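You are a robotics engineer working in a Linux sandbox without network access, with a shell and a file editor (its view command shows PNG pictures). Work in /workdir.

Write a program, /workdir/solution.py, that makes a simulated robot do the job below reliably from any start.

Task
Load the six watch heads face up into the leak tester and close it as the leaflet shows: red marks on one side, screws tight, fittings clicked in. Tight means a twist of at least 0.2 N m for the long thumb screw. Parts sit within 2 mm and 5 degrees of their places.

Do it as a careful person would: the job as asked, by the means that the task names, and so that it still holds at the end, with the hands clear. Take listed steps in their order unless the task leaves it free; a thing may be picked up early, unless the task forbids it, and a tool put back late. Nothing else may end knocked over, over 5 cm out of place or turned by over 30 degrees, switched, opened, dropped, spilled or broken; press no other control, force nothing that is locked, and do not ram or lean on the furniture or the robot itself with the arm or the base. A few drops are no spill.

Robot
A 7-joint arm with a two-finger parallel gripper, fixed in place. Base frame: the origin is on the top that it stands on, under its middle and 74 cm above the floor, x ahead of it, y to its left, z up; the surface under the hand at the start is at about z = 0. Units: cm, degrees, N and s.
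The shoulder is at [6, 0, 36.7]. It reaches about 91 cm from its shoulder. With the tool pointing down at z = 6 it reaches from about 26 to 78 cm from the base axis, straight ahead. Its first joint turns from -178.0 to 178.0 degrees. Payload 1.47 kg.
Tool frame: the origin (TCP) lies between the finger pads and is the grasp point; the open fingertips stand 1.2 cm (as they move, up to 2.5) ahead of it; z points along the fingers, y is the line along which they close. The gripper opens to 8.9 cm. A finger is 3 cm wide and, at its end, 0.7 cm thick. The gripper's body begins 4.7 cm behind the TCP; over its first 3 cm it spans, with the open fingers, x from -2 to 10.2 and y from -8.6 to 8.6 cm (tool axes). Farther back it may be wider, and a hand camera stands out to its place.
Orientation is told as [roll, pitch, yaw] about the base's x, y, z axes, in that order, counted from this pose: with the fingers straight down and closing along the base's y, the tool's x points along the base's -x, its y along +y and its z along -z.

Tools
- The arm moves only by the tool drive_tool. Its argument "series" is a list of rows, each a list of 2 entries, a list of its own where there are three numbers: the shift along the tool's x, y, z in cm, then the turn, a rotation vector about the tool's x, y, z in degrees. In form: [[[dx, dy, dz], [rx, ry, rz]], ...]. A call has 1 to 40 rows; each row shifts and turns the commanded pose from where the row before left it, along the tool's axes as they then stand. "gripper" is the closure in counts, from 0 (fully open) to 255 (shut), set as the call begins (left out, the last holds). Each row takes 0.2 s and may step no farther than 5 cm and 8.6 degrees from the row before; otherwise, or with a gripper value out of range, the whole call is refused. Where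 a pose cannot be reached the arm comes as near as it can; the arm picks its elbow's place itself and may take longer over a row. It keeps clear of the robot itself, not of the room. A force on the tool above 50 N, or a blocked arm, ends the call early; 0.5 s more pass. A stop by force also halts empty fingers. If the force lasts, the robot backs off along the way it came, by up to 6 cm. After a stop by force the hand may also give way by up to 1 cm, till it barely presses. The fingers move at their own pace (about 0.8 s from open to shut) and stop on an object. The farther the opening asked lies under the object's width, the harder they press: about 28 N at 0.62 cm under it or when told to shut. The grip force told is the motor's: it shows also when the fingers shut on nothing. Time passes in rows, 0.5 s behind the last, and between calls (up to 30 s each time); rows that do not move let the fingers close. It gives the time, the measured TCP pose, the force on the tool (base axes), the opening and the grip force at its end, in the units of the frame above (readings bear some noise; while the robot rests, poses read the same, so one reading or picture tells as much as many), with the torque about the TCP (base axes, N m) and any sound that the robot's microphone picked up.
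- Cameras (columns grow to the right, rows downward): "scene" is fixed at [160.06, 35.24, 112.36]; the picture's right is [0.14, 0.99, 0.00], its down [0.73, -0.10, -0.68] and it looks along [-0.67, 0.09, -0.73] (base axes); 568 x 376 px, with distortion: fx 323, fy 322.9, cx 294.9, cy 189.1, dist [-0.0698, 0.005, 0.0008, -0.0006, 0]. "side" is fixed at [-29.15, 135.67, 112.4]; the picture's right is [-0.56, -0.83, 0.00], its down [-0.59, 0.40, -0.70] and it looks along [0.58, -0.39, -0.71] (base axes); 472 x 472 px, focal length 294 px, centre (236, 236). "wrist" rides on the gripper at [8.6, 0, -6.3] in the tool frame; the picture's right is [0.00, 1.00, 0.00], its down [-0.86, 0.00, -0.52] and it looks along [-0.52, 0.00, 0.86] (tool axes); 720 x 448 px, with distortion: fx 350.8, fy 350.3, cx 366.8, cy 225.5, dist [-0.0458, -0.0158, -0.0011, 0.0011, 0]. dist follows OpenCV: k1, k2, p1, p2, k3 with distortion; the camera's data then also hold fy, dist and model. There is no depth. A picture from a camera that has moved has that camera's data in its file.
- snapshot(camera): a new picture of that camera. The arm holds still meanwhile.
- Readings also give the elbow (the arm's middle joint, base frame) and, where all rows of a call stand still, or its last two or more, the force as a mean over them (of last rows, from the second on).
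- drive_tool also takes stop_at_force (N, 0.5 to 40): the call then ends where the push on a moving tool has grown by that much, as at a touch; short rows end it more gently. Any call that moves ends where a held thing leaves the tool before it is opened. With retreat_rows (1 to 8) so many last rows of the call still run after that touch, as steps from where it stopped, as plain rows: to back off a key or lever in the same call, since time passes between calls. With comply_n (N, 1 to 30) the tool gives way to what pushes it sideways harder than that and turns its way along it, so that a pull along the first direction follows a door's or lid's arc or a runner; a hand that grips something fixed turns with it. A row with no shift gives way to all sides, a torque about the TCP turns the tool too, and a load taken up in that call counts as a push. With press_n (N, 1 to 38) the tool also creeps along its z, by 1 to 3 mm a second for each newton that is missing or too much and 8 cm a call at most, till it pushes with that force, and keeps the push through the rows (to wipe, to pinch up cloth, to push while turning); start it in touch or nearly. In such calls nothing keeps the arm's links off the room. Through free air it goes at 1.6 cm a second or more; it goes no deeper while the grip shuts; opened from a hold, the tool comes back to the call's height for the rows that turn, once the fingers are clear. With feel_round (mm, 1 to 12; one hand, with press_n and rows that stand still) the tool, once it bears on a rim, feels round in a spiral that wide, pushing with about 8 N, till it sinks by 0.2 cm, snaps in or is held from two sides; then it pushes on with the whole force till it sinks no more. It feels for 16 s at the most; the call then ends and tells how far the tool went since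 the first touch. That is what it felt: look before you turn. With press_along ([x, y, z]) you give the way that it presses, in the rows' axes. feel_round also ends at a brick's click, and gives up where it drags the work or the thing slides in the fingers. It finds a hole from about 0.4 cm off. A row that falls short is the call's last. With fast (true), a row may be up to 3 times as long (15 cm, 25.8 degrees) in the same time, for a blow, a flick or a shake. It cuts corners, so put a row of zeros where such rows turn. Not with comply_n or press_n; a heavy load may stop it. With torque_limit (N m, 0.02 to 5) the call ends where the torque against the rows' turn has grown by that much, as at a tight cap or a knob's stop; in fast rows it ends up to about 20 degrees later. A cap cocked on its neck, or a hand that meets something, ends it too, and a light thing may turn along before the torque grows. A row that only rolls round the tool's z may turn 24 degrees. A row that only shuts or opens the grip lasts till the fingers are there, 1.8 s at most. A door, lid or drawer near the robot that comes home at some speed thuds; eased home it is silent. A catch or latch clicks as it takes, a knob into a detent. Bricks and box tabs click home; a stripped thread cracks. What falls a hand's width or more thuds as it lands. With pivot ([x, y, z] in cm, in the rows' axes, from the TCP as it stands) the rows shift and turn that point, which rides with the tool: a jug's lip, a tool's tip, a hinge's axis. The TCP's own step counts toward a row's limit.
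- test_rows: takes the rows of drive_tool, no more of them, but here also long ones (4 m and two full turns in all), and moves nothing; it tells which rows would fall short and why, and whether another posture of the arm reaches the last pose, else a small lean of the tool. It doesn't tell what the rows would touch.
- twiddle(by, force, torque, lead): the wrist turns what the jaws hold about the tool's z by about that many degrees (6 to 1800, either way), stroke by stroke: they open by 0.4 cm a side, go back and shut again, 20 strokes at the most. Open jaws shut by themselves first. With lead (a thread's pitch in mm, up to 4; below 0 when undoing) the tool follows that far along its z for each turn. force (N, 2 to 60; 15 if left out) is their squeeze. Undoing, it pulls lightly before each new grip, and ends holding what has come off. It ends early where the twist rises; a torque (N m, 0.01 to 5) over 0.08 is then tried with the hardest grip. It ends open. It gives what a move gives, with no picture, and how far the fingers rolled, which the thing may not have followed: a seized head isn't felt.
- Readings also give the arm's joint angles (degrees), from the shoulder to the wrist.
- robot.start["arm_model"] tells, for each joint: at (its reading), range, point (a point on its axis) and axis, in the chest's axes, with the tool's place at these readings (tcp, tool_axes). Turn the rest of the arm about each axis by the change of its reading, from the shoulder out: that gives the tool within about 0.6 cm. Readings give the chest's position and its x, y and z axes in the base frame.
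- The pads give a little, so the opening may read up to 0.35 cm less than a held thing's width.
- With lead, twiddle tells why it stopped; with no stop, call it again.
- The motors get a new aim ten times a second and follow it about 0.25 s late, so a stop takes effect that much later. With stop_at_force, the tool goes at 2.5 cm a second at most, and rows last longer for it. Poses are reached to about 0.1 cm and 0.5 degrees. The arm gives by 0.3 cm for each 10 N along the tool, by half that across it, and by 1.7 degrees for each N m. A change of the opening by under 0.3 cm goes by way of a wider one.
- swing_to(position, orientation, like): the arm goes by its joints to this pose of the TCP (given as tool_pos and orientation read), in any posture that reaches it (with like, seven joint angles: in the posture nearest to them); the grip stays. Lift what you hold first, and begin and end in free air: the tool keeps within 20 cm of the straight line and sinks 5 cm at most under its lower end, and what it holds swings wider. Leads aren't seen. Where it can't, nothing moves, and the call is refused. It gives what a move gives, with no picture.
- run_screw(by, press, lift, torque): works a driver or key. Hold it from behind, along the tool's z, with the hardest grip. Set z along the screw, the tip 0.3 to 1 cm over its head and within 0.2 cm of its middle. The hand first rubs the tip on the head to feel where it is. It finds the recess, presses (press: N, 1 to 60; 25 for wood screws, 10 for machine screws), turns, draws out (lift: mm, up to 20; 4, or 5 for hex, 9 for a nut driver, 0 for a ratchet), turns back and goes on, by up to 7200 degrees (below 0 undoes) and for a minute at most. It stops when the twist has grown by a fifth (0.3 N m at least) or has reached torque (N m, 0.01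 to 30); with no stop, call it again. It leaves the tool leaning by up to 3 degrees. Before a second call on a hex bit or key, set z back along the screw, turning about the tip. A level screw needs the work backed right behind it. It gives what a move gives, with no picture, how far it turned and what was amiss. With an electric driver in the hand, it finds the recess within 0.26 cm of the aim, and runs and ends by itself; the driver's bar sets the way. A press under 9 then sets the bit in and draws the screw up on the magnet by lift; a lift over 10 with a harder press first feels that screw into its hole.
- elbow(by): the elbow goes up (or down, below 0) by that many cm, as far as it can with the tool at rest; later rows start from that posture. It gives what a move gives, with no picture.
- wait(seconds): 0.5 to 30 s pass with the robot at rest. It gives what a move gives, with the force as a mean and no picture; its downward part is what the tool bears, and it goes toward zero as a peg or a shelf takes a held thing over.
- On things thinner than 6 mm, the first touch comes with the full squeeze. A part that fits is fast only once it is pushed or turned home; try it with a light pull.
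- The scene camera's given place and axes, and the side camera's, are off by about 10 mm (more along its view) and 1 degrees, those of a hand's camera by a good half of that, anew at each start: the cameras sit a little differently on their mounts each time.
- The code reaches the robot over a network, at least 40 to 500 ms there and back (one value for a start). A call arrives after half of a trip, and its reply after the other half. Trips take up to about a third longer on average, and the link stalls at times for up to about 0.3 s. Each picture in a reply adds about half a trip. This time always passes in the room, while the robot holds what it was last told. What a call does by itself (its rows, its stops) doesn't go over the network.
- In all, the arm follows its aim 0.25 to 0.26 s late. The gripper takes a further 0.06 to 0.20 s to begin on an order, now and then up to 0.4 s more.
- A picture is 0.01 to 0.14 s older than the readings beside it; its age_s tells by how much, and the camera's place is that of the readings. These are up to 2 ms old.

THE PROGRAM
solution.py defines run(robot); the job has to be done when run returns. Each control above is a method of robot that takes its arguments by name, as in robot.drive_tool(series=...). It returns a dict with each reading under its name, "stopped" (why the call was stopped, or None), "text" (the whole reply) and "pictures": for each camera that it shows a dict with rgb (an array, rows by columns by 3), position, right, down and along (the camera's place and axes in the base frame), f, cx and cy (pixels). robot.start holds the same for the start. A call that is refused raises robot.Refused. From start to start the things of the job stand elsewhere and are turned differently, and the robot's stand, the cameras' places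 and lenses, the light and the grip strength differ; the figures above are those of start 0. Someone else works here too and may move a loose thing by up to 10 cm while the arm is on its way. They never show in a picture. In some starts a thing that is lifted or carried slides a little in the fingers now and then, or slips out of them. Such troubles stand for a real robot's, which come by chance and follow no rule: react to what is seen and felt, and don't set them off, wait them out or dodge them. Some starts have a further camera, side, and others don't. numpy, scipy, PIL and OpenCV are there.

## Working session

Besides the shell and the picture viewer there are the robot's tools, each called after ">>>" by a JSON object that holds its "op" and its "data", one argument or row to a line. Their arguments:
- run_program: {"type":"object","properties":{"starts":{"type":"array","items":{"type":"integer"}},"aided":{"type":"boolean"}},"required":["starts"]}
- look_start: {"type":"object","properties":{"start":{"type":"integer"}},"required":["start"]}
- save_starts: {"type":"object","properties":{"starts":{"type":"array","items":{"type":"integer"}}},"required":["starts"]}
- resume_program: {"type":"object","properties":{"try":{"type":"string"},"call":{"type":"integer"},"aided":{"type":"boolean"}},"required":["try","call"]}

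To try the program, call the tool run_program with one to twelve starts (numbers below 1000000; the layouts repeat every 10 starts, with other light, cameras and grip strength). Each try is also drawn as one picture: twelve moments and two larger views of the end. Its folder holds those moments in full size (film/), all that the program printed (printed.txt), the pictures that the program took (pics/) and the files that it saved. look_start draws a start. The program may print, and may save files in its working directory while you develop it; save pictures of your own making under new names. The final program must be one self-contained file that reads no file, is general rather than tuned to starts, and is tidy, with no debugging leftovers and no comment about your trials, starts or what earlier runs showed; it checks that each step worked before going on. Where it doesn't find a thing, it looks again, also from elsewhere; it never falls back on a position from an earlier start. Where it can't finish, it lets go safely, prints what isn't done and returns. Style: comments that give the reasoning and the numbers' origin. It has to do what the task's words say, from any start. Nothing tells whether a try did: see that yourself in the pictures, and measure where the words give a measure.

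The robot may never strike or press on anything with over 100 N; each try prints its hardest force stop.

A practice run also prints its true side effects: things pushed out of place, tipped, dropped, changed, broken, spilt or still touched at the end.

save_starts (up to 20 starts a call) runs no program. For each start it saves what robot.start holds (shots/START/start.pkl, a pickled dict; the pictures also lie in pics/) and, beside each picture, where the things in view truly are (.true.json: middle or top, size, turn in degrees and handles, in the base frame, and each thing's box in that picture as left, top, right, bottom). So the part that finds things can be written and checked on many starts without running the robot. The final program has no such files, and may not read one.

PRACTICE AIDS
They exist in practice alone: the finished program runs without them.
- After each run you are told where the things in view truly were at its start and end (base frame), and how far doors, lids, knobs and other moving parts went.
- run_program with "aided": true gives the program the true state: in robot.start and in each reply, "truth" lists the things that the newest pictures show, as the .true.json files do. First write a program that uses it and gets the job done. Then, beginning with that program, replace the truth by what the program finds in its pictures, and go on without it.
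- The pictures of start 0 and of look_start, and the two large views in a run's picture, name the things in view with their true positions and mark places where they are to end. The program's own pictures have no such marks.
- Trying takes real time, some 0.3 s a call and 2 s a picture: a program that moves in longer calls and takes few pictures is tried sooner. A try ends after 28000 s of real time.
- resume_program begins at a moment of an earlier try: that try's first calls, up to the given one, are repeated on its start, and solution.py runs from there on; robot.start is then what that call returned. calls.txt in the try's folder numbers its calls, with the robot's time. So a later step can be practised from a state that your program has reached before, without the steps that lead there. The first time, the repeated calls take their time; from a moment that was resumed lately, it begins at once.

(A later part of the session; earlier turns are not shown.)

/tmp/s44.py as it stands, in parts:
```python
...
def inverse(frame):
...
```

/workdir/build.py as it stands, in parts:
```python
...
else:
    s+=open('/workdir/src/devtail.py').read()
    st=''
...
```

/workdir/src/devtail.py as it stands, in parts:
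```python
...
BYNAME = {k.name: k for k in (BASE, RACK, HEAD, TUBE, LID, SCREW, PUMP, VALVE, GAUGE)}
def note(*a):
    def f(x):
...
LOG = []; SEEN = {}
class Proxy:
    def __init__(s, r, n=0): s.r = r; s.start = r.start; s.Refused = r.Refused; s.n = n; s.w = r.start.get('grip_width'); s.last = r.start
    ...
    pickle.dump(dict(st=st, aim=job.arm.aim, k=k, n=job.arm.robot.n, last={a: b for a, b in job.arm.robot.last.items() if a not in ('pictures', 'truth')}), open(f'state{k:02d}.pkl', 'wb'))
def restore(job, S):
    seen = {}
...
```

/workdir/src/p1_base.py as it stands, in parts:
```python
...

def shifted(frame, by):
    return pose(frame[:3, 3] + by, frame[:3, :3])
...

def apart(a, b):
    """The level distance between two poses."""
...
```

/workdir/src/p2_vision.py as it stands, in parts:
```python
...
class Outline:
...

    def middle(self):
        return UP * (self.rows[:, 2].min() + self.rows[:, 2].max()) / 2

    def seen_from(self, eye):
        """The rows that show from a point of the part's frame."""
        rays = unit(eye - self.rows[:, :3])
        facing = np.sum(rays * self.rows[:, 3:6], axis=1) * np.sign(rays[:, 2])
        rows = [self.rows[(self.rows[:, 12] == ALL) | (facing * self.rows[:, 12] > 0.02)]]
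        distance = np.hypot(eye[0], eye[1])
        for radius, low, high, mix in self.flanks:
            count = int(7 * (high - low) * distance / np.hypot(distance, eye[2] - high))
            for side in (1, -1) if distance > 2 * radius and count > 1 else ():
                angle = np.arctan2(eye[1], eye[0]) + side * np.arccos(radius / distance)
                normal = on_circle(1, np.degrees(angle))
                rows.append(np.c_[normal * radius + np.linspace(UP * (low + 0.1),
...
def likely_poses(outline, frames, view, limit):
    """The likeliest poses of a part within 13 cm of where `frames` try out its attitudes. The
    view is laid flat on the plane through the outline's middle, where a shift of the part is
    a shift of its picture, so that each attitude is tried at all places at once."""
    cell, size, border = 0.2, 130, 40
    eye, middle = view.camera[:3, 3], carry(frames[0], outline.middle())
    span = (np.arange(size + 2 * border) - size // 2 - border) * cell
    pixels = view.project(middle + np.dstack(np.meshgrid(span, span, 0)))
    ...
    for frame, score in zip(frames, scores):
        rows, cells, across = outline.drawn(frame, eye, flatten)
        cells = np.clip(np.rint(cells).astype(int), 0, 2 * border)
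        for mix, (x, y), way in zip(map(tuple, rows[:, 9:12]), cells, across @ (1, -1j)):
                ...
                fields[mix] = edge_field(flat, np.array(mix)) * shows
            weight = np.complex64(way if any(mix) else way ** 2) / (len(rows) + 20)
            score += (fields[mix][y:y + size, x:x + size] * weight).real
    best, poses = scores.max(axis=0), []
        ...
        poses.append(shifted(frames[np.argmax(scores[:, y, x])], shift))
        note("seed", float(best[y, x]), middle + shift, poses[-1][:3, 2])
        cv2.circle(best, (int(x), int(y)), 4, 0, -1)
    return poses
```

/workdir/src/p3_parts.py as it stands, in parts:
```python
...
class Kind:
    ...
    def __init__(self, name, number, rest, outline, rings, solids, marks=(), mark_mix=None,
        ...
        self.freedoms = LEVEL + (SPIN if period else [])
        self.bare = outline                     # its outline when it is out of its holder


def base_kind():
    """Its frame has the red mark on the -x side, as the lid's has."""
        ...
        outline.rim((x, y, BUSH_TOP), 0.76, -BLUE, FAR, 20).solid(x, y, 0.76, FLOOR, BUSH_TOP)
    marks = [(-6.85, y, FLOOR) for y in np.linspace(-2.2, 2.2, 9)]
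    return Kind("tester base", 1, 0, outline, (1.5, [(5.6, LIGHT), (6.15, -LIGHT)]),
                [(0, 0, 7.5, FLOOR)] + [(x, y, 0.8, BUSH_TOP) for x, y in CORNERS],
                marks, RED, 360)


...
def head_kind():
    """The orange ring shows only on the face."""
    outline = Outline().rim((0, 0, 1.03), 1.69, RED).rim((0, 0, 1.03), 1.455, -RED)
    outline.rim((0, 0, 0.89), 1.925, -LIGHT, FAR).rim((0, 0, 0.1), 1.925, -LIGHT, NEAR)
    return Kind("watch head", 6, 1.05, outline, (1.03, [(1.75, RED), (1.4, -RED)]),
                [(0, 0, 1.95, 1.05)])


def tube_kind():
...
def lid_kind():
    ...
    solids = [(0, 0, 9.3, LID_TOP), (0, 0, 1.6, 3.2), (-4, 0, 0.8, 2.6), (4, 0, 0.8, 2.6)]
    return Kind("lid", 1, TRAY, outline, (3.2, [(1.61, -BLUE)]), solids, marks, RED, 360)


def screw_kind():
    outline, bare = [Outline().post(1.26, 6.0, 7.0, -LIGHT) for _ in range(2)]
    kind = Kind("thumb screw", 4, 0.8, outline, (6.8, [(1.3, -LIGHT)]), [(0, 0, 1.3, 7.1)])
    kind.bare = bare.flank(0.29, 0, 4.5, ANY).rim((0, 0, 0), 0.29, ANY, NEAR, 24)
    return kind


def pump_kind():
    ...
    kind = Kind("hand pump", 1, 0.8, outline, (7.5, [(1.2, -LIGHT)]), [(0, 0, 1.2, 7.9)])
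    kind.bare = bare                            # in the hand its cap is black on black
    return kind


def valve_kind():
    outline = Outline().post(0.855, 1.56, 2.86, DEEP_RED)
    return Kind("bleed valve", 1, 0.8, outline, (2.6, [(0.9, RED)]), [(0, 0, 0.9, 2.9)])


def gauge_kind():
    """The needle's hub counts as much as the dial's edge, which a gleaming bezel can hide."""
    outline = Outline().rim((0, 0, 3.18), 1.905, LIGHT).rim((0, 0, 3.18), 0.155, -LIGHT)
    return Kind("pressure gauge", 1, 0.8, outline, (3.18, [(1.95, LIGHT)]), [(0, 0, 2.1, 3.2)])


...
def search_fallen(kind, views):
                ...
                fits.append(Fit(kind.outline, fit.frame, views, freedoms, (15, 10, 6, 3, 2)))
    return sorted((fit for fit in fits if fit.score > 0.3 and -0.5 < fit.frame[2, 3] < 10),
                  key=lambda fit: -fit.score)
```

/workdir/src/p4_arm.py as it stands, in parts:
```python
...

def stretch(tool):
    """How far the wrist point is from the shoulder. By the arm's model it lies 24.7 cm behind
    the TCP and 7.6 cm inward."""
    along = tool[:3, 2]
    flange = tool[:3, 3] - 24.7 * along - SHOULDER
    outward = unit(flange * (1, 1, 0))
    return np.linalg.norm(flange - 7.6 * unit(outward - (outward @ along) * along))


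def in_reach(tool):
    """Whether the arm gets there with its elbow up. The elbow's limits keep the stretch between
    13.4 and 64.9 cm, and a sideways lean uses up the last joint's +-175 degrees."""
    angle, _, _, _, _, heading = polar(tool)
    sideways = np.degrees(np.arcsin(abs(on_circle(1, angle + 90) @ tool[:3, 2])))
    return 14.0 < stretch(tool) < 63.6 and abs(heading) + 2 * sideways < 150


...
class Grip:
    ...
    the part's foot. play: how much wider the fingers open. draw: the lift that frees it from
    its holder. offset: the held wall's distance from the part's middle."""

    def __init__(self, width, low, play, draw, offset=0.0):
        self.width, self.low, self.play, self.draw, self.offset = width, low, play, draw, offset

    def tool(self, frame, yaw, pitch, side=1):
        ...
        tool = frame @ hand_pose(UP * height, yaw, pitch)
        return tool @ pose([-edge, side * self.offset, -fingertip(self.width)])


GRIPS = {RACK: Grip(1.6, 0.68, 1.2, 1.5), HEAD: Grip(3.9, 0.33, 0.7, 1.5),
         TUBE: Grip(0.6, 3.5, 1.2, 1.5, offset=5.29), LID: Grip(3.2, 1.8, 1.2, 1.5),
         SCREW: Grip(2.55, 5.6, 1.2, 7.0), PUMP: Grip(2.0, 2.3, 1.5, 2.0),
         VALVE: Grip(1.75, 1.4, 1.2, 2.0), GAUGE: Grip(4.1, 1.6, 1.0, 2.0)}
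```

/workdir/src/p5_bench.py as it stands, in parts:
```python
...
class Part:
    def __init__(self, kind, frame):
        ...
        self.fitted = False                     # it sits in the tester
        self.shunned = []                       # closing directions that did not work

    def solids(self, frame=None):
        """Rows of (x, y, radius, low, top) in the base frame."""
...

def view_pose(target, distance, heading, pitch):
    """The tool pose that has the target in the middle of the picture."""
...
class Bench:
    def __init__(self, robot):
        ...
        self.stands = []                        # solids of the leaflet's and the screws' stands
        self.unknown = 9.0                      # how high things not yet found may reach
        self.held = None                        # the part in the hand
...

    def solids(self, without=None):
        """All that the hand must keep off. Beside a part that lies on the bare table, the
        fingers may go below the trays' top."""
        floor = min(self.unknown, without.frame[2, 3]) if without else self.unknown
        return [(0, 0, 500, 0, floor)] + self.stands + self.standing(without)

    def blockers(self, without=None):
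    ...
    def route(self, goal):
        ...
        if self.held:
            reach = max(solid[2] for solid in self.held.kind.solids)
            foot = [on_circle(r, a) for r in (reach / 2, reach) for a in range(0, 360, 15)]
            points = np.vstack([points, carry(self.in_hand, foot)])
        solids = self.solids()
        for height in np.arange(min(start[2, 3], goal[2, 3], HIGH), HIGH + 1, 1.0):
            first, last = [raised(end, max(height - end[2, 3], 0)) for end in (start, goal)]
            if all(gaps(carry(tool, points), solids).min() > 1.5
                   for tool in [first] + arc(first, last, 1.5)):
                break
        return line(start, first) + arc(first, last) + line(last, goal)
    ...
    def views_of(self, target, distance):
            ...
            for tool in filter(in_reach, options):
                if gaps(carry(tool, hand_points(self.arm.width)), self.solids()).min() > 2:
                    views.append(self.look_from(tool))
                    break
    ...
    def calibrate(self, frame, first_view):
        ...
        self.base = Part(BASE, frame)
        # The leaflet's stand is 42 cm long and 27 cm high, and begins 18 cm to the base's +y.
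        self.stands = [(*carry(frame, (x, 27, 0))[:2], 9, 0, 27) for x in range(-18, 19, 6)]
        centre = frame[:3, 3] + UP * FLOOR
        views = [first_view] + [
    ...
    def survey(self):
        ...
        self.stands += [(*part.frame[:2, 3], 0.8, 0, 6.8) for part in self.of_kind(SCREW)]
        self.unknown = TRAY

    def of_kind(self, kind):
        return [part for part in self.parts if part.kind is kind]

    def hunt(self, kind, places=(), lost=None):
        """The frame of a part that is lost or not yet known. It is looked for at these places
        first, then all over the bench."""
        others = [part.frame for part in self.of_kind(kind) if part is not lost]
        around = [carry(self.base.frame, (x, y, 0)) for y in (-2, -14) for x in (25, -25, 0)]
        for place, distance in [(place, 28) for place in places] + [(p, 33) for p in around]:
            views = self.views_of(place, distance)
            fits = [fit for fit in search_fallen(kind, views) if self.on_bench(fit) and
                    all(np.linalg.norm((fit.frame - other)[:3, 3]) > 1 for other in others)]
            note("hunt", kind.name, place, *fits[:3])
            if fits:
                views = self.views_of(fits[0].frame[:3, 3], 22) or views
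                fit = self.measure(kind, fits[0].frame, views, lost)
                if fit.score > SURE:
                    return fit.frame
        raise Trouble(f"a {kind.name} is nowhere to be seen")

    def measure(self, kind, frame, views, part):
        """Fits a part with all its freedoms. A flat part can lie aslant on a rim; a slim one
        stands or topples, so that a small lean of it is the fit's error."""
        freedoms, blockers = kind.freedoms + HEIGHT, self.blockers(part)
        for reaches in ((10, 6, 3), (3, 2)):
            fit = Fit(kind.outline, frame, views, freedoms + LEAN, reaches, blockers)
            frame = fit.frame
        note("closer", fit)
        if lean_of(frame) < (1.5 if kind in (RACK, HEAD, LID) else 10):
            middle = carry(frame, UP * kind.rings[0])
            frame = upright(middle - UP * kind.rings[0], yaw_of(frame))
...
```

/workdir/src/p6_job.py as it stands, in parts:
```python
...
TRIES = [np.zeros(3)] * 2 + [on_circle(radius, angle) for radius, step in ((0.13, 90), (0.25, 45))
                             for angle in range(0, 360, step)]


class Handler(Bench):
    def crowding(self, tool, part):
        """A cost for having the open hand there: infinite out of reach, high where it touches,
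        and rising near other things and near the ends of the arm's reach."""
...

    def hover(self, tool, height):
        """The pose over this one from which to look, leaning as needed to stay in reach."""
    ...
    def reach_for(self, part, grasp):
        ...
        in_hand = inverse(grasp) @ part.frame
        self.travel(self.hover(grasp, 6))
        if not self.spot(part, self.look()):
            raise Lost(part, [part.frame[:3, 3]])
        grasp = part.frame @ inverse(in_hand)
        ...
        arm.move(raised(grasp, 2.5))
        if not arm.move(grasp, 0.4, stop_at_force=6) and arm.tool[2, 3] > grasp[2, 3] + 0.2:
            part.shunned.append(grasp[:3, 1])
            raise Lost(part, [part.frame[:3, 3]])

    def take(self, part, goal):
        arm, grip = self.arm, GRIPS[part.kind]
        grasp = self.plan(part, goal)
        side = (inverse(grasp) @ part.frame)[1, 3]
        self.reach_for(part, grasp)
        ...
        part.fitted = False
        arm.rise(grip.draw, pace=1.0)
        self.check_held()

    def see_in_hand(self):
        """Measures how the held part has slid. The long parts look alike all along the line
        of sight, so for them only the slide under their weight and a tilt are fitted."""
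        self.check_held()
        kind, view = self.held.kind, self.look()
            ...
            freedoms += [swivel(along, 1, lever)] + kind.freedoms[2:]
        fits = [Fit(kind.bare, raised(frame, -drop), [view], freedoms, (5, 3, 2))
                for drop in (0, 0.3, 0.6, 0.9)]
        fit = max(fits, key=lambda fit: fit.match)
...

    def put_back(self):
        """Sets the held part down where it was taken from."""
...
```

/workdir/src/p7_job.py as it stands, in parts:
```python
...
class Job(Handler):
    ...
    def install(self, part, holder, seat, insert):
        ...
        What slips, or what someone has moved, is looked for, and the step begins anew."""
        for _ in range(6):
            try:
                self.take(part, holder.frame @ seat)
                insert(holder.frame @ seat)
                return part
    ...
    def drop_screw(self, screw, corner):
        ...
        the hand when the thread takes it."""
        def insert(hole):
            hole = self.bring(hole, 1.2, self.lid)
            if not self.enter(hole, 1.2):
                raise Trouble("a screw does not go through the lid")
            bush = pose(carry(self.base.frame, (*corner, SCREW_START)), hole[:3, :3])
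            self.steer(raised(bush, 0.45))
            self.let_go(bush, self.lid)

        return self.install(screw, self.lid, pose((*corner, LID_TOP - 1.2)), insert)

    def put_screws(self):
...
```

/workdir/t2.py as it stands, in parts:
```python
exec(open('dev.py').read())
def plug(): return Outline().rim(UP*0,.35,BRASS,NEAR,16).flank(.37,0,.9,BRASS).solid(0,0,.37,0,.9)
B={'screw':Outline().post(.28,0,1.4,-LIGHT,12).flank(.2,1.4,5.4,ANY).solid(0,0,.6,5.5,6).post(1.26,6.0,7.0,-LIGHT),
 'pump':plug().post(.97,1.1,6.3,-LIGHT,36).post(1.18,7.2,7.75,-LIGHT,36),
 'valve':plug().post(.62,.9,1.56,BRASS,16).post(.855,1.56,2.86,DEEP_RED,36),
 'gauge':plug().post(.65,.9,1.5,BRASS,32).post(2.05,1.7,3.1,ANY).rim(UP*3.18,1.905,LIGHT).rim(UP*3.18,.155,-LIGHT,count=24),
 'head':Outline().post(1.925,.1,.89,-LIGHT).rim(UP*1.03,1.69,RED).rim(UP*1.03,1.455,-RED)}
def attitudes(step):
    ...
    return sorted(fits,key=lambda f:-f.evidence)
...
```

View /workdir/v/m.png

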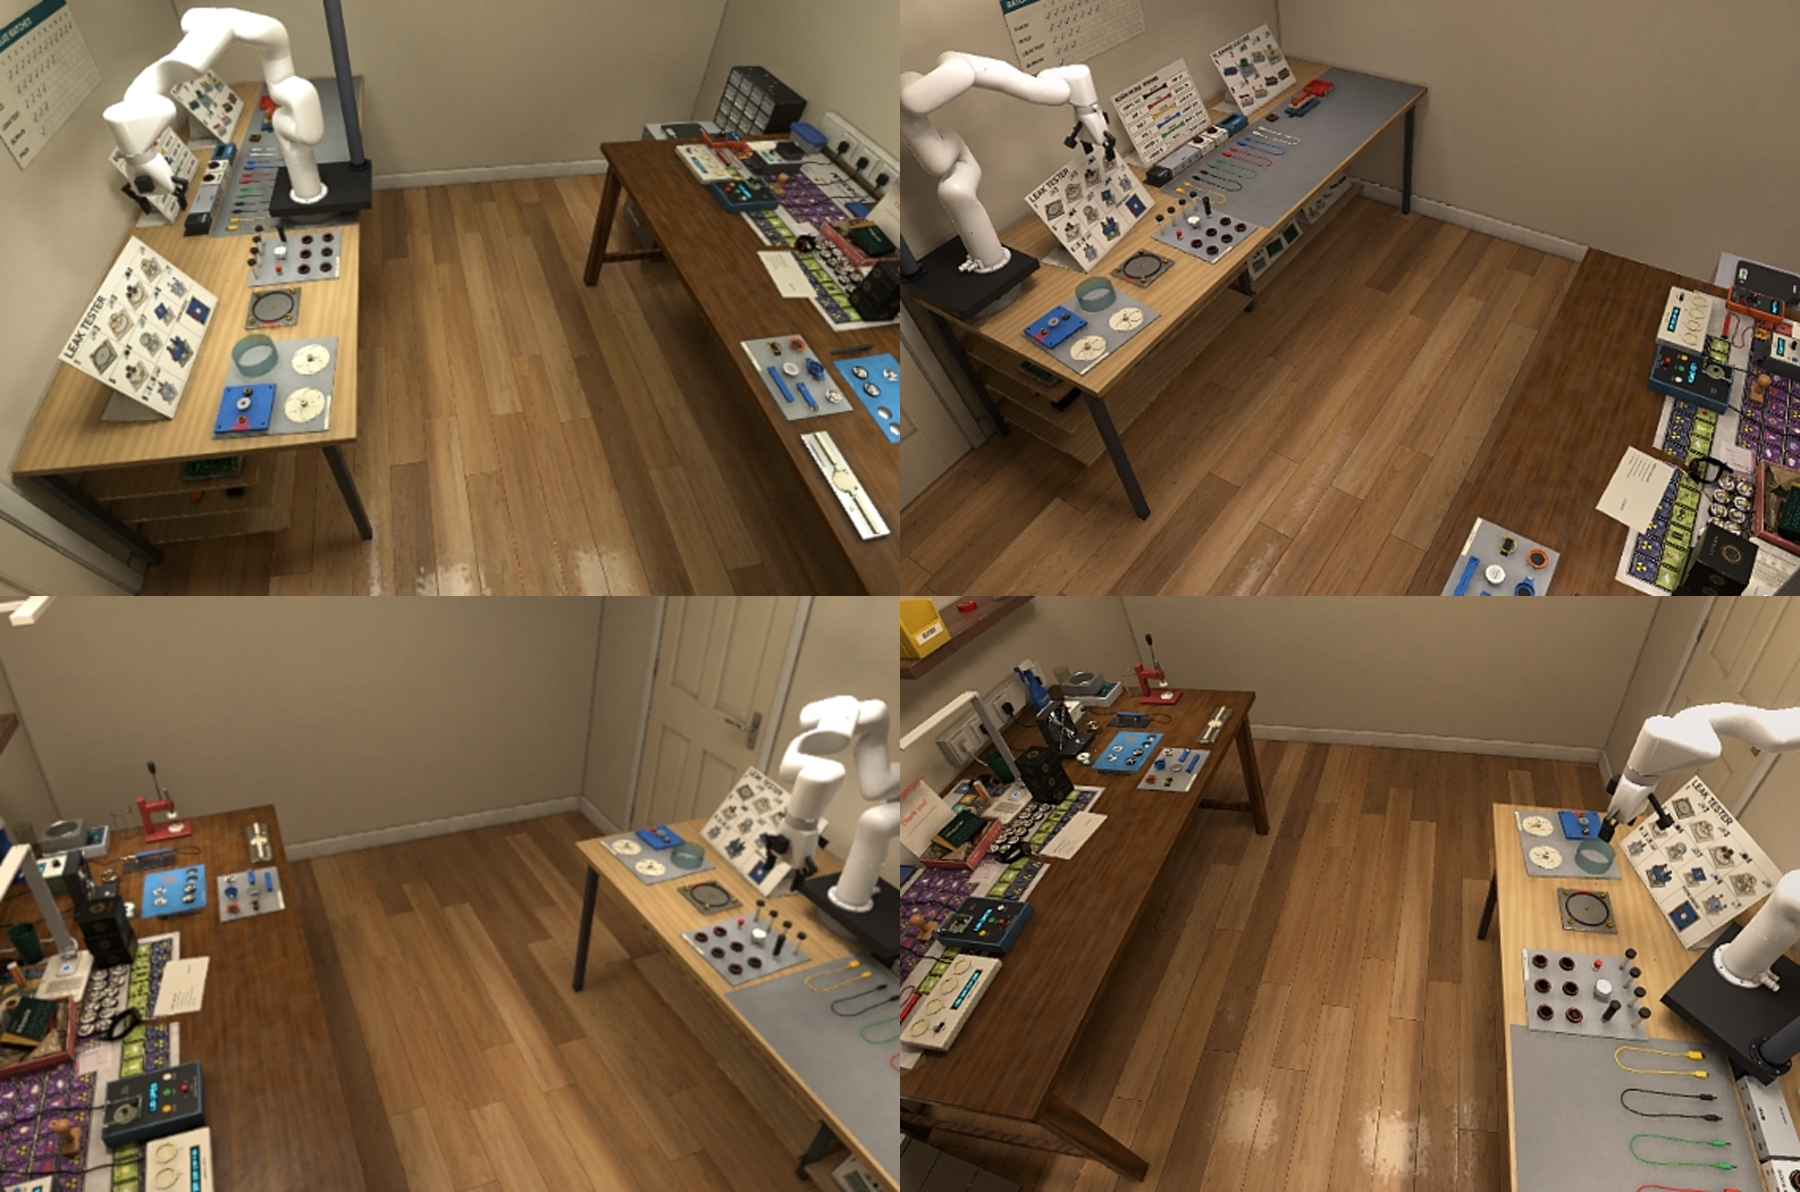

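```bash
cd /workdir && python3 - <<'E'
def sub(p,*pairs):
    s=open(p).read()
    for a,b in zip(pairs[::2],pairs[1::2]):
        assert s.count(a)==1,(p,a,s.count(a)); s=s.replace(a,b)
    open(p,'w').write(s)
open('ed.py','w').write('''def sub(p,*pairs):
    p='/workdir/src/'+p; s=open(p).read()
    for a,b in zip(pairs[::2],pairs[1::2]):
        assert s.count(a)==1,(p,a,s.count(a)); s=s.replace(a,b)
    open(p,'w').write(s)
''')
sub('src/p1_base.py','''def shifted(frame, by):''','''def leaning(place, toward, lean, pivot):
    """The frame of a part whose top leans toward an azimuth, and whose axis passes through
    `place` at `pivot` cm from its foot. Its y axis is level."""
    axes = turn(UP * toward) @ turn((0, lean, 0))
    return pose(place - pivot * axes[:, 2], axes)


def shifted(frame, by):''',
'''def apart(a, b):''','''def tumbled(frame):
    """Whether a part leans too far to be gripped as if it stood."""
    return lean_of(frame) > 25


def apart(a, b):''')
sub('src/p2_vision.py','''    def middle(self):
        return UP * (self.rows[:, 2].min() + self.rows[:, 2].max()) / 2
''','''    def middle(self):
        return (self.rows[:, 2].min() + self.rows[:, 2].max()) / 2
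''',
'''    """The likeliest poses of a part within 13 cm of where `frames` try out its attitudes. The
    view is laid flat on the plane through the outline's middle, where a shift of the part is
    a shift of its picture, so that each attitude is tried at all places at once."""
    cell, size, border = 0.2, 130, 40
    eye, middle = view.camera[:3, 3], carry(frames[0], outline.middle())
''','''    """The likeliest poses of a part within 15 cm of where `frames` try out its attitudes. The
    view is laid flat on the plane through the outline's middle, where a shift of the part is
    a shift of its picture, so that each attitude is tried at all places at once."""
    cell, size, border = 0.2, 150, 40
    eye, middle = view.camera[:3, 3], carry(frames[0], UP * outline.middle())
''',
'''        rows, cells, across = outline.drawn(frame, eye, flatten)
''','''        rows, cells, across = [every[::2] for every in outline.drawn(frame, eye, flatten)]
''','''/ (len(rows) + 20)
            score +=''','''/ (len(rows) + 10)
            score +=''','''        note("seed", float(best[y, x]), middle + shift, poses[-1][:3, 2])
''','')
sub('src/p3_parts.py',
'''        self.bare = outline                     # its outline when it is out of its holder
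''','''        self.bare = outline                     # its outline when it hangs in the hand
        self.body = None                        # the same from any side, if it can tumble
''',
'''def base_kind():''','''def plug():
    """The brass stub with which each fitting begins."""
    outline = Outline().rim(np.zeros(3), 0.35, BRASS, NEAR, 16)
    return outline.flank(0.37, 0, 0.9, BRASS).solid(0, 0, 0.37, 0, 0.9)


def base_kind():''',
'''    outline = Outline().rim((0, 0, 1.03), 1.69, RED).rim((0, 0, 1.03), 1.455, -RED)
    outline.rim((0, 0, 0.89), 1.925, -LIGHT, FAR).rim((0, 0, 0.1), 1.925, -LIGHT, NEAR)
    return Kind("watch head", 6, 1.05, outline, (1.03, [(1.75, RED), (1.4, -RED)]),
                [(0, 0, 1.95, 1.05)])
''','''    outline = Outline().rim((0, 0, 1.03), 1.69, RED).rim((0, 0, 1.03), 1.455, -RED)
    kind = Kind("watch head", 6, 1.05, outline.post(1.925, 0.1, 0.89, -LIGHT),
                (1.03, [(1.75, RED), (1.4, -RED)]), [(0, 0, 1.95, 1.05)])
    kind.body = outline
    return kind
''',
'''    outline, bare = [Outline().post(1.26, 6.0, 7.0, -LIGHT) for _ in range(2)]
''','''    """From the side, the gleam along the steel shank shows better than the shank's edges."""
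    outline, bare, body = [Outline().post(1.26, 6.0, 7.0, -LIGHT) for _ in range(3)]
''',
'''.rim((0, 0, 0), 0.29, ANY, NEAR, 24)
''','''.rim((0, 0, 0), 0.29, ANY, NEAR, 24)
    kind.body = body.post(0.28, 0, 1.4, -LIGHT, 12).flank(0.2, 1.4, 5.4, ANY)
    kind.body.solid(0, 0, 0.6, 5.5, 6.0)
''',
'''    kind.bare = bare                            # in the hand its cap is black on black
''','''    kind.bare = bare                            # in the hand its cap is black on black
    kind.body = plug().post(0.97, 1.1, 6.3, -LIGHT, 36).post(1.18, 7.2, 7.75, -LIGHT, 36)
''',
'''    return Kind("bleed valve", 1, 0.8, outline, (2.6, [(0.9, RED)]), [(0, 0, 0.9, 2.9)])
''','''    kind = Kind("bleed valve", 1, 0.8, outline, (2.6, [(0.9, RED)]), [(0, 0, 0.9, 2.9)])
    kind.body = plug().post(0.62, 0.9, 1.56, BRASS, 16).post(0.855, 1.56, 2.86, DEEP_RED)
    return kind
''',
'''    outline = Outline().rim((0, 0, 3.18), 1.905, LIGHT).rim((0, 0, 3.18), 0.155, -LIGHT)
    return Kind("pressure gauge", 1, 0.8, outline, (3.18, [(1.95, LIGHT)]), [(0, 0, 2.1, 3.2)])
''','''    outline, body = [part.rim((0, 0, 3.18), 1.905, LIGHT).rim((0, 0, 3.18), 0.155, -LIGHT)
                     for part in (Outline(), plug())]
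    kind = Kind("pressure gauge", 1, 0.8, outline, (3.18, [(1.95, LIGHT)]), [(0, 0, 2.1, 3.2)])
    kind.body = body.post(0.65, 0.9, 1.5, BRASS, 32).post(2.05, 1.7, 3.1, ANY)
    return kind
''',
'''    return sorted((fit for fit in fits if fit.score > 0.3 and -0.5 < fit.frame[2, 3] < 10),
                  key=lambda fit: -fit.score)
''','''    return fits


def fit_tumbled(kind, frame, views, reaches, blockers):
    """Fits a small part whichever way it lies, and also turned end for end."""
    middle = kind.body.middle()
    fits = []
    for start in (frame, frame @ pose(2 * middle * UP, turn((0, 180, 0)))):
        swivels = [swivel(start[:3, k], 10, -middle * start[:3, 2]) for k in (0, 1)]
        fits.append(Fit(kind.body, start, views, LEVEL + HEIGHT + swivels, reaches, blockers))
    fit = max(fits, key=lambda fit: fit.evidence)
    toward = np.degrees(np.arctan2(fit.frame[1, 2], fit.frame[0, 2]))
    fit.frame = leaning(fit.frame[:3, 3], toward, lean_of(fit.frame), 0)
    return fit


def search_tumbled(kind, views, place, blockers):
    """Fits of a small part that lies near a place: on the table, in the tester or on its lid.
    From one attitude to the next, the part's ends move by 0.7 cm at most."""
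    middle = kind.body.middle()
    step = 10 if middle > 2 else 20
    attitudes = [(toward, lean) for lean in range(0, 181, step) for toward in
                 np.linspace(0, 360, int(360 / step * np.sin(np.radians(lean))) + 2)[1:]]
    fits = []
    for view, height in itertools.product(views, (1, 4, 8)):
        frames = [leaning(np.r_[place[:2], height], *attitude, middle) for attitude in attitudes]
        for frame in likely_poses(kind.body, frames, view, kind.number + 4):
            fit = fit_tumbled(kind, frame, [view], (6, 3, 2), blockers)
            if fit.score > 0.3:
                fits.append(fit_tumbled(kind, fit.frame, views, (15, 10, 6, 3, 2), blockers))
    return fits
''')
sub('src/p4_arm.py',
'''def stretch(tool):
    """How far the wrist point is from the shoulder. By the arm's model it lies 24.7 cm behind
    the TCP and 7.6 cm inward."""
    along = tool[:3, 2]
    flange = tool[:3, 3] - 24.7 * along - SHOULDER
    outward = unit(flange * (1, 1, 0))
    return np.linalg.norm(flange - 7.6 * unit(outward - (outward @ along) * along))
''','''def wrist(tool):
    """Where the wrist's axes meet: by the arm's model 24.7 cm behind the TCP and 7.6 cm inward."""
    along = tool[:3, 2]
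    flange = tool[:3, 3] - 24.7 * along
    outward = unit((flange - SHOULDER) * (1, 1, 0))
    return flange - 7.6 * unit(outward - (outward @ along) * along)


def stretch(tool):
    return np.linalg.norm(wrist(tool) - SHOULDER)
''',
'''    13.4 and 64.9 cm, and a sideways lean uses up the last joint's +-175 degrees."""
''','''    13.4 and 64.9 cm, and a sideways lean uses up the last joint's +-175 degrees. A low wrist
    must also stay off the robot's plinth."""
''',
'''    return 14.0 < stretch(tool) < 63.6 and abs(heading) + 2 * sideways < 150
''','''    x, y, z = wrist(tool)
    return (14.0 < stretch(tool) < 63.6 and abs(heading) + 2 * sideways < 150
            and (z > 20 or np.hypot(x, y) > 24))
''',
'''    its holder. offset: the held wall's distance from the part's middle."""

    def __init__(self, width, low, play, draw, offset=0.0):
        self.width, self.low, self.play, self.draw, self.offset = width, low, play, draw, offset
''','''    its holder. offset: the held wall's distance from the part's middle. A small part is held
    `waist` cm from its foot once it has tumbled, and comes to rest leaning by `lie` degrees."""

    def __init__(self, width, low, play, draw, offset=0.0, waist=None, lie=None):
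        self.width, self.low, self.play, self.draw = width, low, play, draw
        self.offset, self.waist, self.lie = offset, waist, lie
''',
'''        return tool @ pose([-edge, side * self.offset, -fingertip(self.width)])
''','''        return tool @ pose([-edge, side * self.offset, -fingertip(self.width)])

    def rise(self, lean):
        """How high the middle of the waist, which is about 1 cm long, stands over its support."""
        return self.width / 2 * np.sin(np.radians(lean)) + 0.5 * abs(np.cos(np.radians(lean)))

    def support(self, frame):
        """The height of what the part rests on."""
        if self.waist and tumbled(frame):
            return carry(frame, UP * self.waist)[2] - self.rise(lean_of(frame))
        return frame[2, 3]

    def tool_across(self, frame, yaw, pitch):
        """The tool's pose on a tumbled part. The pads reach up to 0.5 cm past the waist's middle,
        and have it as far from their low corner as leaves that 0.2 cm over the support."""
        depth, angle = self.rise(lean_of(frame)) - 0.2, np.radians(abs(pitch))
        bite = min(0.5, 0.7 * depth)
        inset = min((depth - bite * np.cos(angle)) / (np.sin(angle) + 1e-6), FINGER_HALF)
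        tool = hand_pose(carry(frame, UP * self.waist), yaw, pitch)
        return tool @ pose([np.sign(pitch) * (FINGER_HALF - inset), 0,
                            bite - fingertip(self.width)])
''',
'''GRIPS = {RACK: Grip(1.6, 0.68, 1.2, 1.5), HEAD: Grip(3.9, 0.33, 0.7, 1.5),
         TUBE: Grip(0.6, 3.5, 1.2, 1.5, offset=5.29), LID: Grip(3.2, 1.8, 1.2, 1.5),
         SCREW: Grip(2.55, 5.6, 1.2, 7.0), PUMP: Grip(2.0, 2.3, 1.5, 2.0),
         VALVE: Grip(1.75, 1.4, 1.2, 2.0), GAUGE: Grip(4.1, 1.6, 1.0, 2.0)}
''','''GRIPS = {RACK: Grip(1.6, 0.68, 1.2, 1.5),
         TUBE: Grip(0.6, 3.5, 1.2, 1.5, offset=5.29),
         LID: Grip(3.2, 1.8, 1.2, 1.5),
         HEAD: Grip(3.9, 0.33, 0.7, 1.5, waist=0.5, lie=0),
         SCREW: Grip(2.55, 5.6, 1.2, 7.0, waist=6.5, lie=81),
         PUMP: Grip(2.0, 2.3, 1.5, 2.0, waist=3.8, lie=88),
         VALVE: Grip(1.75, 1.4, 1.2, 2.0, waist=2.3, lie=88),
         GAUGE: Grip(4.1, 1.6, 1.0, 2.0, waist=2.5, lie=48)}
''')
E
```

```text
(no output)
```

```bash
cd /workdir && python3 - <<'E'
from ed import sub
sub('p2_vision.py','''        """The rows that show from a point of the part's frame."""
''','''        """The rows that show from a point of the part's frame. Marks on its top blur together
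        unless they are seen from 15 degrees over it."""
''','''        rows = [self.rows[(self.rows[:, 12] == ALL) | (facing * self.rows[:, 12] > 0.02)]]
''','''        side = self.rows[:, 12]
        rows = [self.rows[np.where(side == ALL, rays[:, 2] > 0.25, facing * side > 0.02)]]
''','''            for side in (1, -1) if distance > 2 * radius and count > 1 else ():
                angle = np.arctan2(eye[1], eye[0]) + side * np.arccos(radius / distance)
''','''            for sign in (1, -1) if distance > 2 * radius and count > 1 else ():
                angle = np.arctan2(eye[1], eye[0]) + sign * np.arccos(radius / distance)
''')
sub('p3_parts.py','''                [(0, 0, 7.5, FLOOR)] + [(x, y, 0.8, BUSH_TOP) for x, y in CORNERS],
                marks, RED, 360)
''','''                solids, marks, RED, 360)
''','''    marks = [(-6.85, y, FLOOR) for y in np.linspace(-2.2, 2.2, 9)]
''','''    marks = [(-6.85, y, FLOOR) for y in np.linspace(-2.2, 2.2, 9)]
    solids = [(0, 0, 7.5, FLOOR)] + [(x, y, radius, top) for x, y in CORNERS
                                     for radius, top in ((0.8, BUSH_TOP), (2.4, FLOOR))]
''')
sub('p5_bench.py',
'''        self.shunned = []                       # closing directions that did not work

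''','''        self.shunned = []                       # grasps that did not work where it is now

    @property
    def tumbled(self):
        return self.kind.body is not None and tumbled(self.frame)

''',
'''def view_pose(''','''def room(tool, points, solids):
    """The gaps at these tool-frame points, and at the wrist's housing, a ball of 6.5 cm."""
    return np.r_[gaps(carry(tool, points), solids), gaps(wrist(tool)[None], solids) - 6.5]


def view_pose(''',
'''    def solids(self, without=None):
        """All that the hand must keep off. Beside a part that lies on the bare table, the
        fingers may go below the trays' top."""
        floor = min(self.unknown, without.frame[2, 3]) if without else self.unknown
        return [(0, 0, 500, 0, floor)] + self.stands + self.standing(without)
''','''    def solids(self, without=None, floor=np.inf):
        """All that the hand must keep off. Beside a part that lies on the bare table, the
        fingers may go below the trays' top, down to its `floor`."""
        return [(0, 0, 500, 0, min(self.unknown, floor))] + self.stands + self.standing(without)
''',
'''            reach = max(solid[2] for solid in self.held.kind.solids)
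            foot = [on_circle(r, a) for r in (reach / 2, reach) for a in range(0, 360, 15)]
            points = np.vstack([points, carry(self.in_hand, foot)])
''','''            _, _, reach, top = np.max(self.held.kind.solids, axis=0)
            ends = [on_circle(radius, angle, z) for radius in (reach / 2, reach)
                    for angle in range(0, 360, 15) for z in (0, top)]
            points = np.vstack([points, carry(self.in_hand, ends)])
''',
'''            if all(gaps(carry(tool, points), solids).min() > 1.5
                   for tool in [first] + arc(first, last, 1.5)):
''','''            if all(room(tool, points, solids).min() > 1.5
                   for tool in [first] + arc(first, last, 1.5)):
''',
'''                if gaps(carry(tool, hand_points(self.arm.width)), self.solids()).min() > 2:
''','''                if room(tool, hand_points(self.arm.width), self.solids()).min() > 2:
''',
'''        # The leaflet's stand is 42 cm long and 27 cm high, and begins 18 cm to the base's +y.
        self.stands = [(*carry(frame, (x, 27, 0))[:2], 9, 0, 27) for x in range(-18, 19, 6)]
''','''        # The leaflet is 42 cm long. It begins 18 cm to the base's +y and leans back to 27 cm high.
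        self.stands = [(*carry(frame, (x, y, 0))[:2], 9, 0, top) for x in range(-18, 19, 6)
                       for y, top in ((27, 12), (32, 20), (37, 27))]
''',
'''        self.unknown = TRAY

''','''        self.unknown = TRAY
        # Flat places to lay a part down: the table in front of the tester, between the trays,
        # and where the large parts stood, once they are gone.
        self.clearings = [carry(self.base.frame, (x, -14, 0)) for x in (-4, 0, 4)]
        self.clearings += [part.frame[:3, 3] for part in self.parts if not part.kind.body]

''',
'''        self.unknown = 9.0 ''','''        self.clearings = []
        self.unknown = 9.0 ''',
'''        others = [part.frame for part in self.of_kind(kind) if part is not lost]
        around = [carry(self.base.frame, (x, y, 0)) for y in (-2, -14) for x in (25, -25, 0)]
        for place, distance in [(place, 28) for place in places] + [(p, 33) for p in around]:
            views = self.views_of(place, distance)
            fits = [fit for fit in search_fallen(kind, views) if self.on_bench(fit) and
                    all(np.linalg.norm((fit.frame - other)[:3, 3]) > 1 for other in others)]
            note("hunt", kind.name, place, *fits[:3])
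            if fits:
                views = self.views_of(fits[0].frame[:3, 3], 22) or views
                fit = self.measure(kind, fits[0].frame, views, lost)
                if fit.score > SURE:
                    return fit.frame
        raise Trouble(f"a {kind.name} is nowhere to be seen")
''','''        others = [part.frame for part in self.of_kind(kind) if part is not lost]

        def possible(fit):
            return (self.on_bench(fit) and -0.5 < GRIPS[kind].support(fit.frame) < 10 and
                    all(np.linalg.norm((fit.frame - other)[:3, 3]) > 1.5 for other in others))

        around = [carry(self.base.frame, (x, y, 0)) for y in (-2, -14) for x in (25, -25, 0)]
        for place, distance in [(place, 28) for place in places] + [(p, 33) for p in around]:
            views = self.views_of(place, distance)
            fits = search_fallen(kind, views)
            if kind.body:
                fits = [fit for fit in fits if not tumbled(fit.frame)]
                fits += search_tumbled(kind, views, place, self.blockers(lost))
            fits = [fit for fit in fits if fit.score > LIKELY and possible(fit)]
            note("hunt", kind.name, place, *sorted(fits, key=lambda fit: -fit.evidence)[:3])
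            if fits:
                frame = max(fits, key=lambda fit: fit.evidence).frame
                views = self.views_of(carry(frame, UP * kind.rings[0] / 2), 22) or views
                fit = self.measure(kind, frame, views, lost)
                if fit.score > SURE and possible(fit):
                    return fit.frame
        raise Trouble(f"a {kind.name} is nowhere to be seen")
''',
'''        freedoms, blockers = kind.freedoms + HEIGHT, self.blockers(part)
''','''        freedoms, blockers = kind.freedoms + HEIGHT, self.blockers(part)
        if kind.body and tumbled(frame):
            frame = fit_tumbled(kind, frame, views, (10, 6, 3), blockers).frame
            fit = fit_tumbled(kind, frame, views, (3, 2), blockers)
            note("tumbled", fit)
            return fit
''',
'''        fits = []
        for reaches in ((6, 3, 2), (16, 10, 6, 3, 2)):
            fits.append(Fit(part.kind.outline, part.frame, [view], freedoms or part.kind.freedoms,
                            reaches, self.blockers(part)))
''','''        outline, usual = part.kind.outline, part.kind.freedoms
        if part.tumbled:
            outline, usual = part.kind.body, LEVEL + SPIN
        fits = []
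        for reaches in ((6, 3, 2), (16, 10, 6, 3, 2)):
            fits.append(Fit(outline, part.frame, [view], freedoms or usual, reaches,
                            self.blockers(part)))
''')
s=open('src/p6_job.py').read()
old=s[s.index('class Handler(Bench):'):s.index('    def hover(self')]
new='''TOUCH = 200                                     # a cost that no grasp reaches without touching


class Handler(Bench):
    def crowding(self, tool, part, frame):
        """A cost for having the open hand round a part that is in this frame: infinite out of
        reach, high where it touches, and rising near other things and near the reach's ends."""
        grip = GRIPS[part.kind]
        drawn = raised(tool, grip.draw + 1)
        if not (in_reach(tool) and in_reach(drawn)):
            return np.inf
        free = room(tool, hand_points(grip.width + grip.play),
                    self.solids(part, grip.support(frame)))
        touch = TOUCH * (1 - free.min()) if free.min() < 0.02 else 0
        strain = max(16.5 - stretch(drawn), stretch(tool) - 62, 0)
        _, _, _, _, pitch, heading = polar(tool)
        return (touch + np.sum(np.clip(1 - free / 1.2, 0, 1) ** 2) + 3 * strain
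                + abs(pitch) / 2 + (heading / 90) ** 2)

    def placing(self, part, in_hand, goal):
        """The best (cost, tool pose) that puts the part on the goal, or on a turn of it that
        looks the same, with the fingers closing level."""
        tools = [goal @ upright((0, 0, 0), yaw) @ inverse(in_hand)
                 for yaw in range(0, 360, part.kind.period or 10)]
        return cheapest((self.crowding(tool, part, goal) + 2000 * tool[2, 1] ** 2, tool)
                        for tool in tools if abs(tool[2, 1]) < 0.15)

    def grasps(self, part):
        """(cost, tool pose) of the best grasps at each pitch. A tumbled part is held across
        its axis, and as far aslant as the camera and the wrist clear the table."""
        grip, frame, options = GRIPS[part.kind], part.frame, []
        for pitch in range(-40, 61, 5) if part.tumbled else range(-20, 41, 5):
            if part.tumbled:
                tools = [grip.tool_across(frame, yaw_of(frame) + yaw, pitch)
                         for yaw in range(0, 360, 10)]
            else:
                tools = [grip.tool(frame, yaw, pitch, side) for yaw in range(0, 360, 10)
                         for side in ((1, -1) if grip.offset else (1,))]
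            if part.kind is LID:                # its sockets stand on the boss's -x and +x
                tools = [tool for tool in tools if abs(tool[:3, 1] @ frame[:3, 0]) < 0.5]
            row = []
            for tool in tools:
                askew = abs(tool[:3, 1] @ frame[:3, 2])
                if askew < 0.26:
                    alike = sum((tool[:3, 1] @ bad[:3, 1]) ** 4 * (tool[:3, 2] @ bad[:3, 2]) ** 20
                                for bad in part.shunned)
                    row.append((self.crowding(tool, part, frame) + 100 * askew ** 2 + 30 * alike,
                                tool))
            options += sorted(row, key=lambda pair: pair[0])[:12 if part.kind.period else 2]
        return [option for option in options if option[0] < np.inf]

    def plan(self, part, goal, grasps):
        """The (cost, grasp) that is best for taking the part and for putting it on the goal."""
        return cheapest((cost + self.placing(part, inverse(grasp) @ part.frame, goal)[0], grasp)
                        for cost, grasp in grasps)

'''
sub('p6_job.py',old,'''@@''')
sub('p6_job.py','''                             for angle in range(0, 360, step)]


@@''','''                             for angle in range(0, 360, step)]
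'''+new.replace('''

class Handler''','''

def cheapest(options):
    return min(options, key=lambda option: option[0], default=(np.inf, None))


class Handler'''),
'''        self.travel(self.hover(grasp, 6))
        if not self.spot(part, self.look()):
''','''        self.travel(self.hover(grasp, 6))
        if not self.spot(part, self.look()):
''',
'''        if not arm.move(grasp, 0.4, stop_at_force=6) and arm.tool[2, 3] > grasp[2, 3] + 0.2:
            part.shunned.append(grasp[:3, 1])
            raise Lost(part, [part.frame[:3, 3]])

    def take(self, part, goal):
        arm, grip = self.arm, GRIPS[part.kind]
        grasp = self.plan(part, goal)
''','''        # Beside a tumbled part a finger may end on a tray's edge, and still reach its middle.
        short = 0.45 if part.tumbled else 0.2
        if not arm.move(grasp, 0.4, stop_at_force=6) and arm.tool[2, 3] > grasp[2, 3] + short:
            part.shunned.append(grasp)
            raise Lost(part, [part.frame[:3, 3]])

    def take(self, part, grasp):
        arm, grip = self.arm, GRIPS[part.kind]
        if grasp is None:
            raise Trouble(f"there is no way to hold the {part.kind.name}")
''',
'''            part.shunned.append(grasp[:3, 1])
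            raise Lost(part, [part.frame[:3, 3]])
        self.held''','''            part.shunned.append(grasp)
            raise Lost(part, [part.frame[:3, 3]])
        self.held''',
'''        arm.rise(grip.draw, pace=1.0)
        self.check_held()
''','''        arm.rise(grip.draw, pace=1.0)
        self.check_held()
        part.shunned.clear()
''',
'''        """Measures how the held part has slid. The long parts look alike all along the line
        of sight, so for them only the slide under their weight and a tilt are fitted."""
''','''        """Measures how the held part has slid. The long parts look alike all along the line of
        sight, so only their slide under their weight is fitted, and the screw's tilt."""
''',
'''        fits = [Fit(kind.bare, raised(frame, -drop), [view], freedoms, (5, 3, 2))
''','''        outline = kind.body if self.held.tumbled else kind.bare
        fits = [Fit(outline, raised(frame, -drop), [view], freedoms, (5, 3, 2))
''',
'''    def put_back(self):''','''    def turn_over(self, part, grasps):
        """Lays a tumbled part down in a clearing, as nearly upright as it rests and the hand
        can turn it. Its top comes toward the robot, from where a slanting hand can right it."""
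        grip, options = GRIPS[part.kind], []
        grasps = [option for option in grasps if option[0] < TOUCH] or grasps
        leans = np.arange(grip.lie, max(grip.lie, lean_of(part.frame) - 30) + 1, 15)
        for place, bearing, lean in itertools.product(self.clearings, (0, 30, -30, 60, -60), leans):
            toward = azimuth(place) + 180 + bearing
            middle = place - on_circle(1, toward) * 0 + UP * grip.rise(lean)
            goal = leaning(middle, toward, lean, grip.waist)
            ends = carry(goal, [UP * 0, UP * grip.waist])
            if gaps(ends * (1, 1, 0), self.stands + self.standing(part)).min() > 3:
                cost, grasp = self.plan(part, goal, grasps)
                later = self.crowding(grip.tool_across(goal, toward, 45), part, goal)
                options.append((cost + 0.7 * lean + min(later, TOUCH) / 2, (grasp, goal)))
        cost, (grasp, goal) = cheapest(options + [(np.inf, (None, None))])
        note("turn_over", cost, grasp is not None and (polar(grasp), lean_of(goal), goal[:3, 3]))
        self.take(part, grasp)
        _, tool = self.placing(part, self.in_hand, goal)
        self.travel(raised(tool, 2))
        self.arm.move(raised(tool, -0.4), 0.2, stop_at_force=3)
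        self.release(part.kind)
        part.frame = self.hunt(part.kind, [goal[:3, 3]], part)

    def put_back(self):''')
sub('p7_job.py','''        for _ in range(6):
            try:
                self.take(part, holder.frame @ seat)
''','''        for _ in range(9):
            try:
                grasps = self.grasps(part)
                cost, grasp = self.plan(part, holder.frame @ seat, grasps)
                note("plan", part.kind.name, cost, grasp is not None and polar(grasp))
                if part.tumbled and (cost > TOUCH or part.shunned):
                    self.turn_over(part, grasps)
                    continue
                self.take(part, grasp)
''',
'''        def insert(hole):
            hole = self.bring(hole, 1.2, self.lid)
            if not self.enter(hole, 1.2):
                raise Trouble("a screw does not go through the lid")
            bush = pose(carry(self.base.frame, (*corner, SCREW_START)), hole[:3, :3])
            self.steer(raised(bush, 0.45))
            self.let_go(bush, self.lid)

        return self.install(screw, self.lid, pose((*corner, LID_TOP - 1.2)), insert)
''','''        loose = SCREW_START + 0.45
        through = CLOSED + LID_TOP - loose      # from the hole's mouth down to there

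        def insert(goal):
            goal = self.bring(goal, through, self.lid)
            if not self.enter(raised(goal, through - 1.2), 1.2):
                raise Trouble("a screw does not go through the lid")
            bush = pose(carry(self.base.frame, (*corner, SCREW_START)), goal[:3, :3])
            self.steer(raised(bush, loose - SCREW_START))
            self.let_go(bush, self.lid)

        return self.install(screw, self.lid, pose((*corner, loose - CLOSED)), insert)
''')
E
python3 build.py && cat > t4.py <<'E'
exec(open('dev.py').read())
import sys
exec(open('src/devtail.py').read().split('class Proxy')[0].replace('def note','def _n')+'def restore'+open('src/devtail.py').read().split('def restore')[1].split('def run')[0])
def job_of(d,k):
    S=st_of(d,k); job=Job.__new__(Job); job.arm=Arm.__new__(Arm); job.arm.width=8.9; restore(job,S); fix(job,d); return job
def fix(job,d):
    f=job.base.frame
    job.stands=[s for s in job.stands if s[2]<5]+[(*carry(f,(x,y,0))[:2],9,0,top) for x in range(-18,19,6) for y,top in ((27,12),(32,20),(37,27))]
    job.clearings=[carry(f,(x,-14,0)) for x in (-4,0,4)]+[p[2]['frame'][:3,3] for p in st_of(d,2)['st']['parts'] if not BYNAME[p[2]['kind']].body]
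def seat_of(job,kind,n=0):
    if kind is HEAD: return job.base.frame@pose(UP*FLOOR)@pose(POCKETS[n])
    if kind is SCREW: return job.lid.frame@pose((*CORNERS[n],SCREW_START+.45-CLOSED))
    return job.lid.frame@pose({PUMP:(4,0,1.85),VALVE:(-4,0,1.85),GAUGE:(0,0,2.3)}[kind])
if __name__=='__main__':
  for s in (40,42,45,47):
    d=rd(f'023_start{s}')
    for kind,k in ((SCREW,6),(PUMP,8),(VALVE,9),(GAUGE,10)):
        job=job_of(d,k); part=job.next_part(kind); g=GRIPS[kind]
        for n in range(4 if kind is SCREW else 1):
            best=[]
            for ci,place in enumerate(job.clearings):
                for b in (0,30,-30,60,-60):
                    t=azimuth(place)+180+b; part.frame=leaning(place+UP*g.rise(g.lie),t,g.lie,g.waist)
                    if gaps(carry(part.frame,[UP*0,UP*g.waist])*(1,1,0),job.stands+job.standing(part)).min()<3: continue
                    gr=job.grasps(part); c,G=job.plan(part,seat_of(job,kind,n),[x for x in gr if x[0]<TOUCH])
                    later=job.crowding(g.tool_across(part.frame,t,45),part,part.frame)
                    best.append((min(later,TOUCH),c,ci,b,G))
            ok=sum(x[1]<TOUCH for x in best); l,c,ci,b,G=min(best,key=lambda x:x[0])
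            P=job.placing(part,inverse(G)@leaning(job.clearings[ci]+UP*g.rise(g.lie),azimuth(job.clearings[ci])+180+b,g.lie,g.waist),seat_of(job,kind,n)) if G is not None else None
            print(s,kind.name,n,f'{ok}/{len(best)} ok; pick',ci,b,'later %.0f cost %.0f'%(l,c),G is not None and (polar(G)[4:].round(),polar(P[1])[4:].round()),'min %.0f'%min(x[1] for x in best),flush=True)
E
time python3 t4.py
```

```text
40 thumb screw 0 19/31 ok; pick 3 0 later 25 cost 44 (array([45.,  0.]), array([-36.,  -9.])) min 44
40 thumb screw 1 21/31 ok; pick 3 0 later 25 cost 44 (array([45.,  0.]), array([-36.,  -5.])) min 44
40 thumb screw 2 21/31 ok; pick 3 0 later 25 cost 44 (array([45.,  0.]), array([-36.,   6.])) min 44
40 thumb screw 3 19/31 ok; pick 3 0 later 25 cost 44 (array([45.,  0.]), array([-36.,  16.])) min 44
40 hand pump 0 20/33 ok; pick 3 0 later 25 cost 47 (array([45.,  0.]), array([-43.,  12.])) min 47
40 bleed valve 0 21/34 ok; pick 3 0 later 25 cost 49 (array([45.,  0.]), array([-43., -48.])) min 47
40 pressure gauge 0 30/35 ok; pick 3 -30 later 24 cost 25 (array([ 45., -30.]), array([-3.,  2.])) min 24
42 thumb screw 0 25/34 ok; pick 4 30 later 25 cost 44 (array([55., 31.]), array([-26.,   3.])) min 44
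42 thumb screw 1 26/34 ok; pick 4 30 later 25 cost 44 (array([55., 31.]), array([-26.,   1.])) min 44
42 thumb screw 2 19/34 ok; pick 4 30 later 25 cost 44 (array([55., 31.]), array([-26., -18.])) min 44
42 thumb screw 3 14/34 ok; pick 4 30 later 25 cost 44 (array([55., 31.]), array([-26.,   4.])) min 44
42 hand pump 0 22/35 ok; pick 4 30 later 25 cost 47 (array([45., 31.]), array([-43.,  -2.])) min 47
42 bleed valve 0 24/35 ok; pick 4 30 later 25 cost 48 (array([55., 31.]), array([-33., -52.])) min 48
42 pressure gauge 0 32/35 ok; pick 4 30 later 24 cost 25 (array([15., 30.]), array([-33.,  21.])) min 25
45 thumb screw 0 16/35 ok; pick 3 0 later 25 cost 44 (array([45.,  0.]), array([-36.,  10.])) min 44
45 thumb screw 1 28/35 ok; pick 3 0 later 25 cost 43 (array([15.,  0.]), array([-66.,  50.])) min 43
45 thumb screw 2 30/35 ok; pick 3 0 later 25 cost 43 (array([15.,  0.]), array([-66.,  20.])) min 43
45 thumb screw 3 30/35 ok; pick 3 0 later 25 cost 43 (array([15.,  0.]), array([-66.,  -7.])) min 43
45 hand pump 0 26/35 ok; pick 3 0 later 25 cost 47 (array([45.,  0.]), array([-43.,  44.])) min 47
45 bleed valve 0 27/35 ok; pick 3 0 later 25 cost 49 (array([45.,  0.]), array([-43.,  14.])) min 48
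45 pressure gauge 0 32/35 ok; pick 3 0 later 24 cost 24 (array([10.,  0.]), array([-38., -29.])) min 24
47 thumb screw 0 19/35 ok; pick 4 0 later 25 cost 44 (array([45.,  0.]), array([-36.,   2.])) min 44
47 thumb screw 1 27/35 ok; pick 4 0 later 25 cost 43 (array([15.,  0.]), array([-66.,  54.])) min 43
47 thumb screw 2 29/35 ok; pick 4 0 later 25 cost 43 (array([10.,  0.]), array([-71.,  32.])) min 43
47 thumb screw 3 30/35 ok; pick 4 0 later 25 cost 43 (array([10.,  0.]), array([-71., -14.])) min 43
47 hand pump 0 26/35 ok; pick 4 0 later 25 cost 47 (array([35.,  0.]), array([-53.,  47.])) min 47
47 bleed valve 0 28/35 ok; pick 4 0 later 25 cost 48 (array([45.,  0.]), array([-43.,   8.])) min 48
Still running in the background as job /tmp/bash_jobs.1000/cf4fbd49e5e9 (pid 7187).
```

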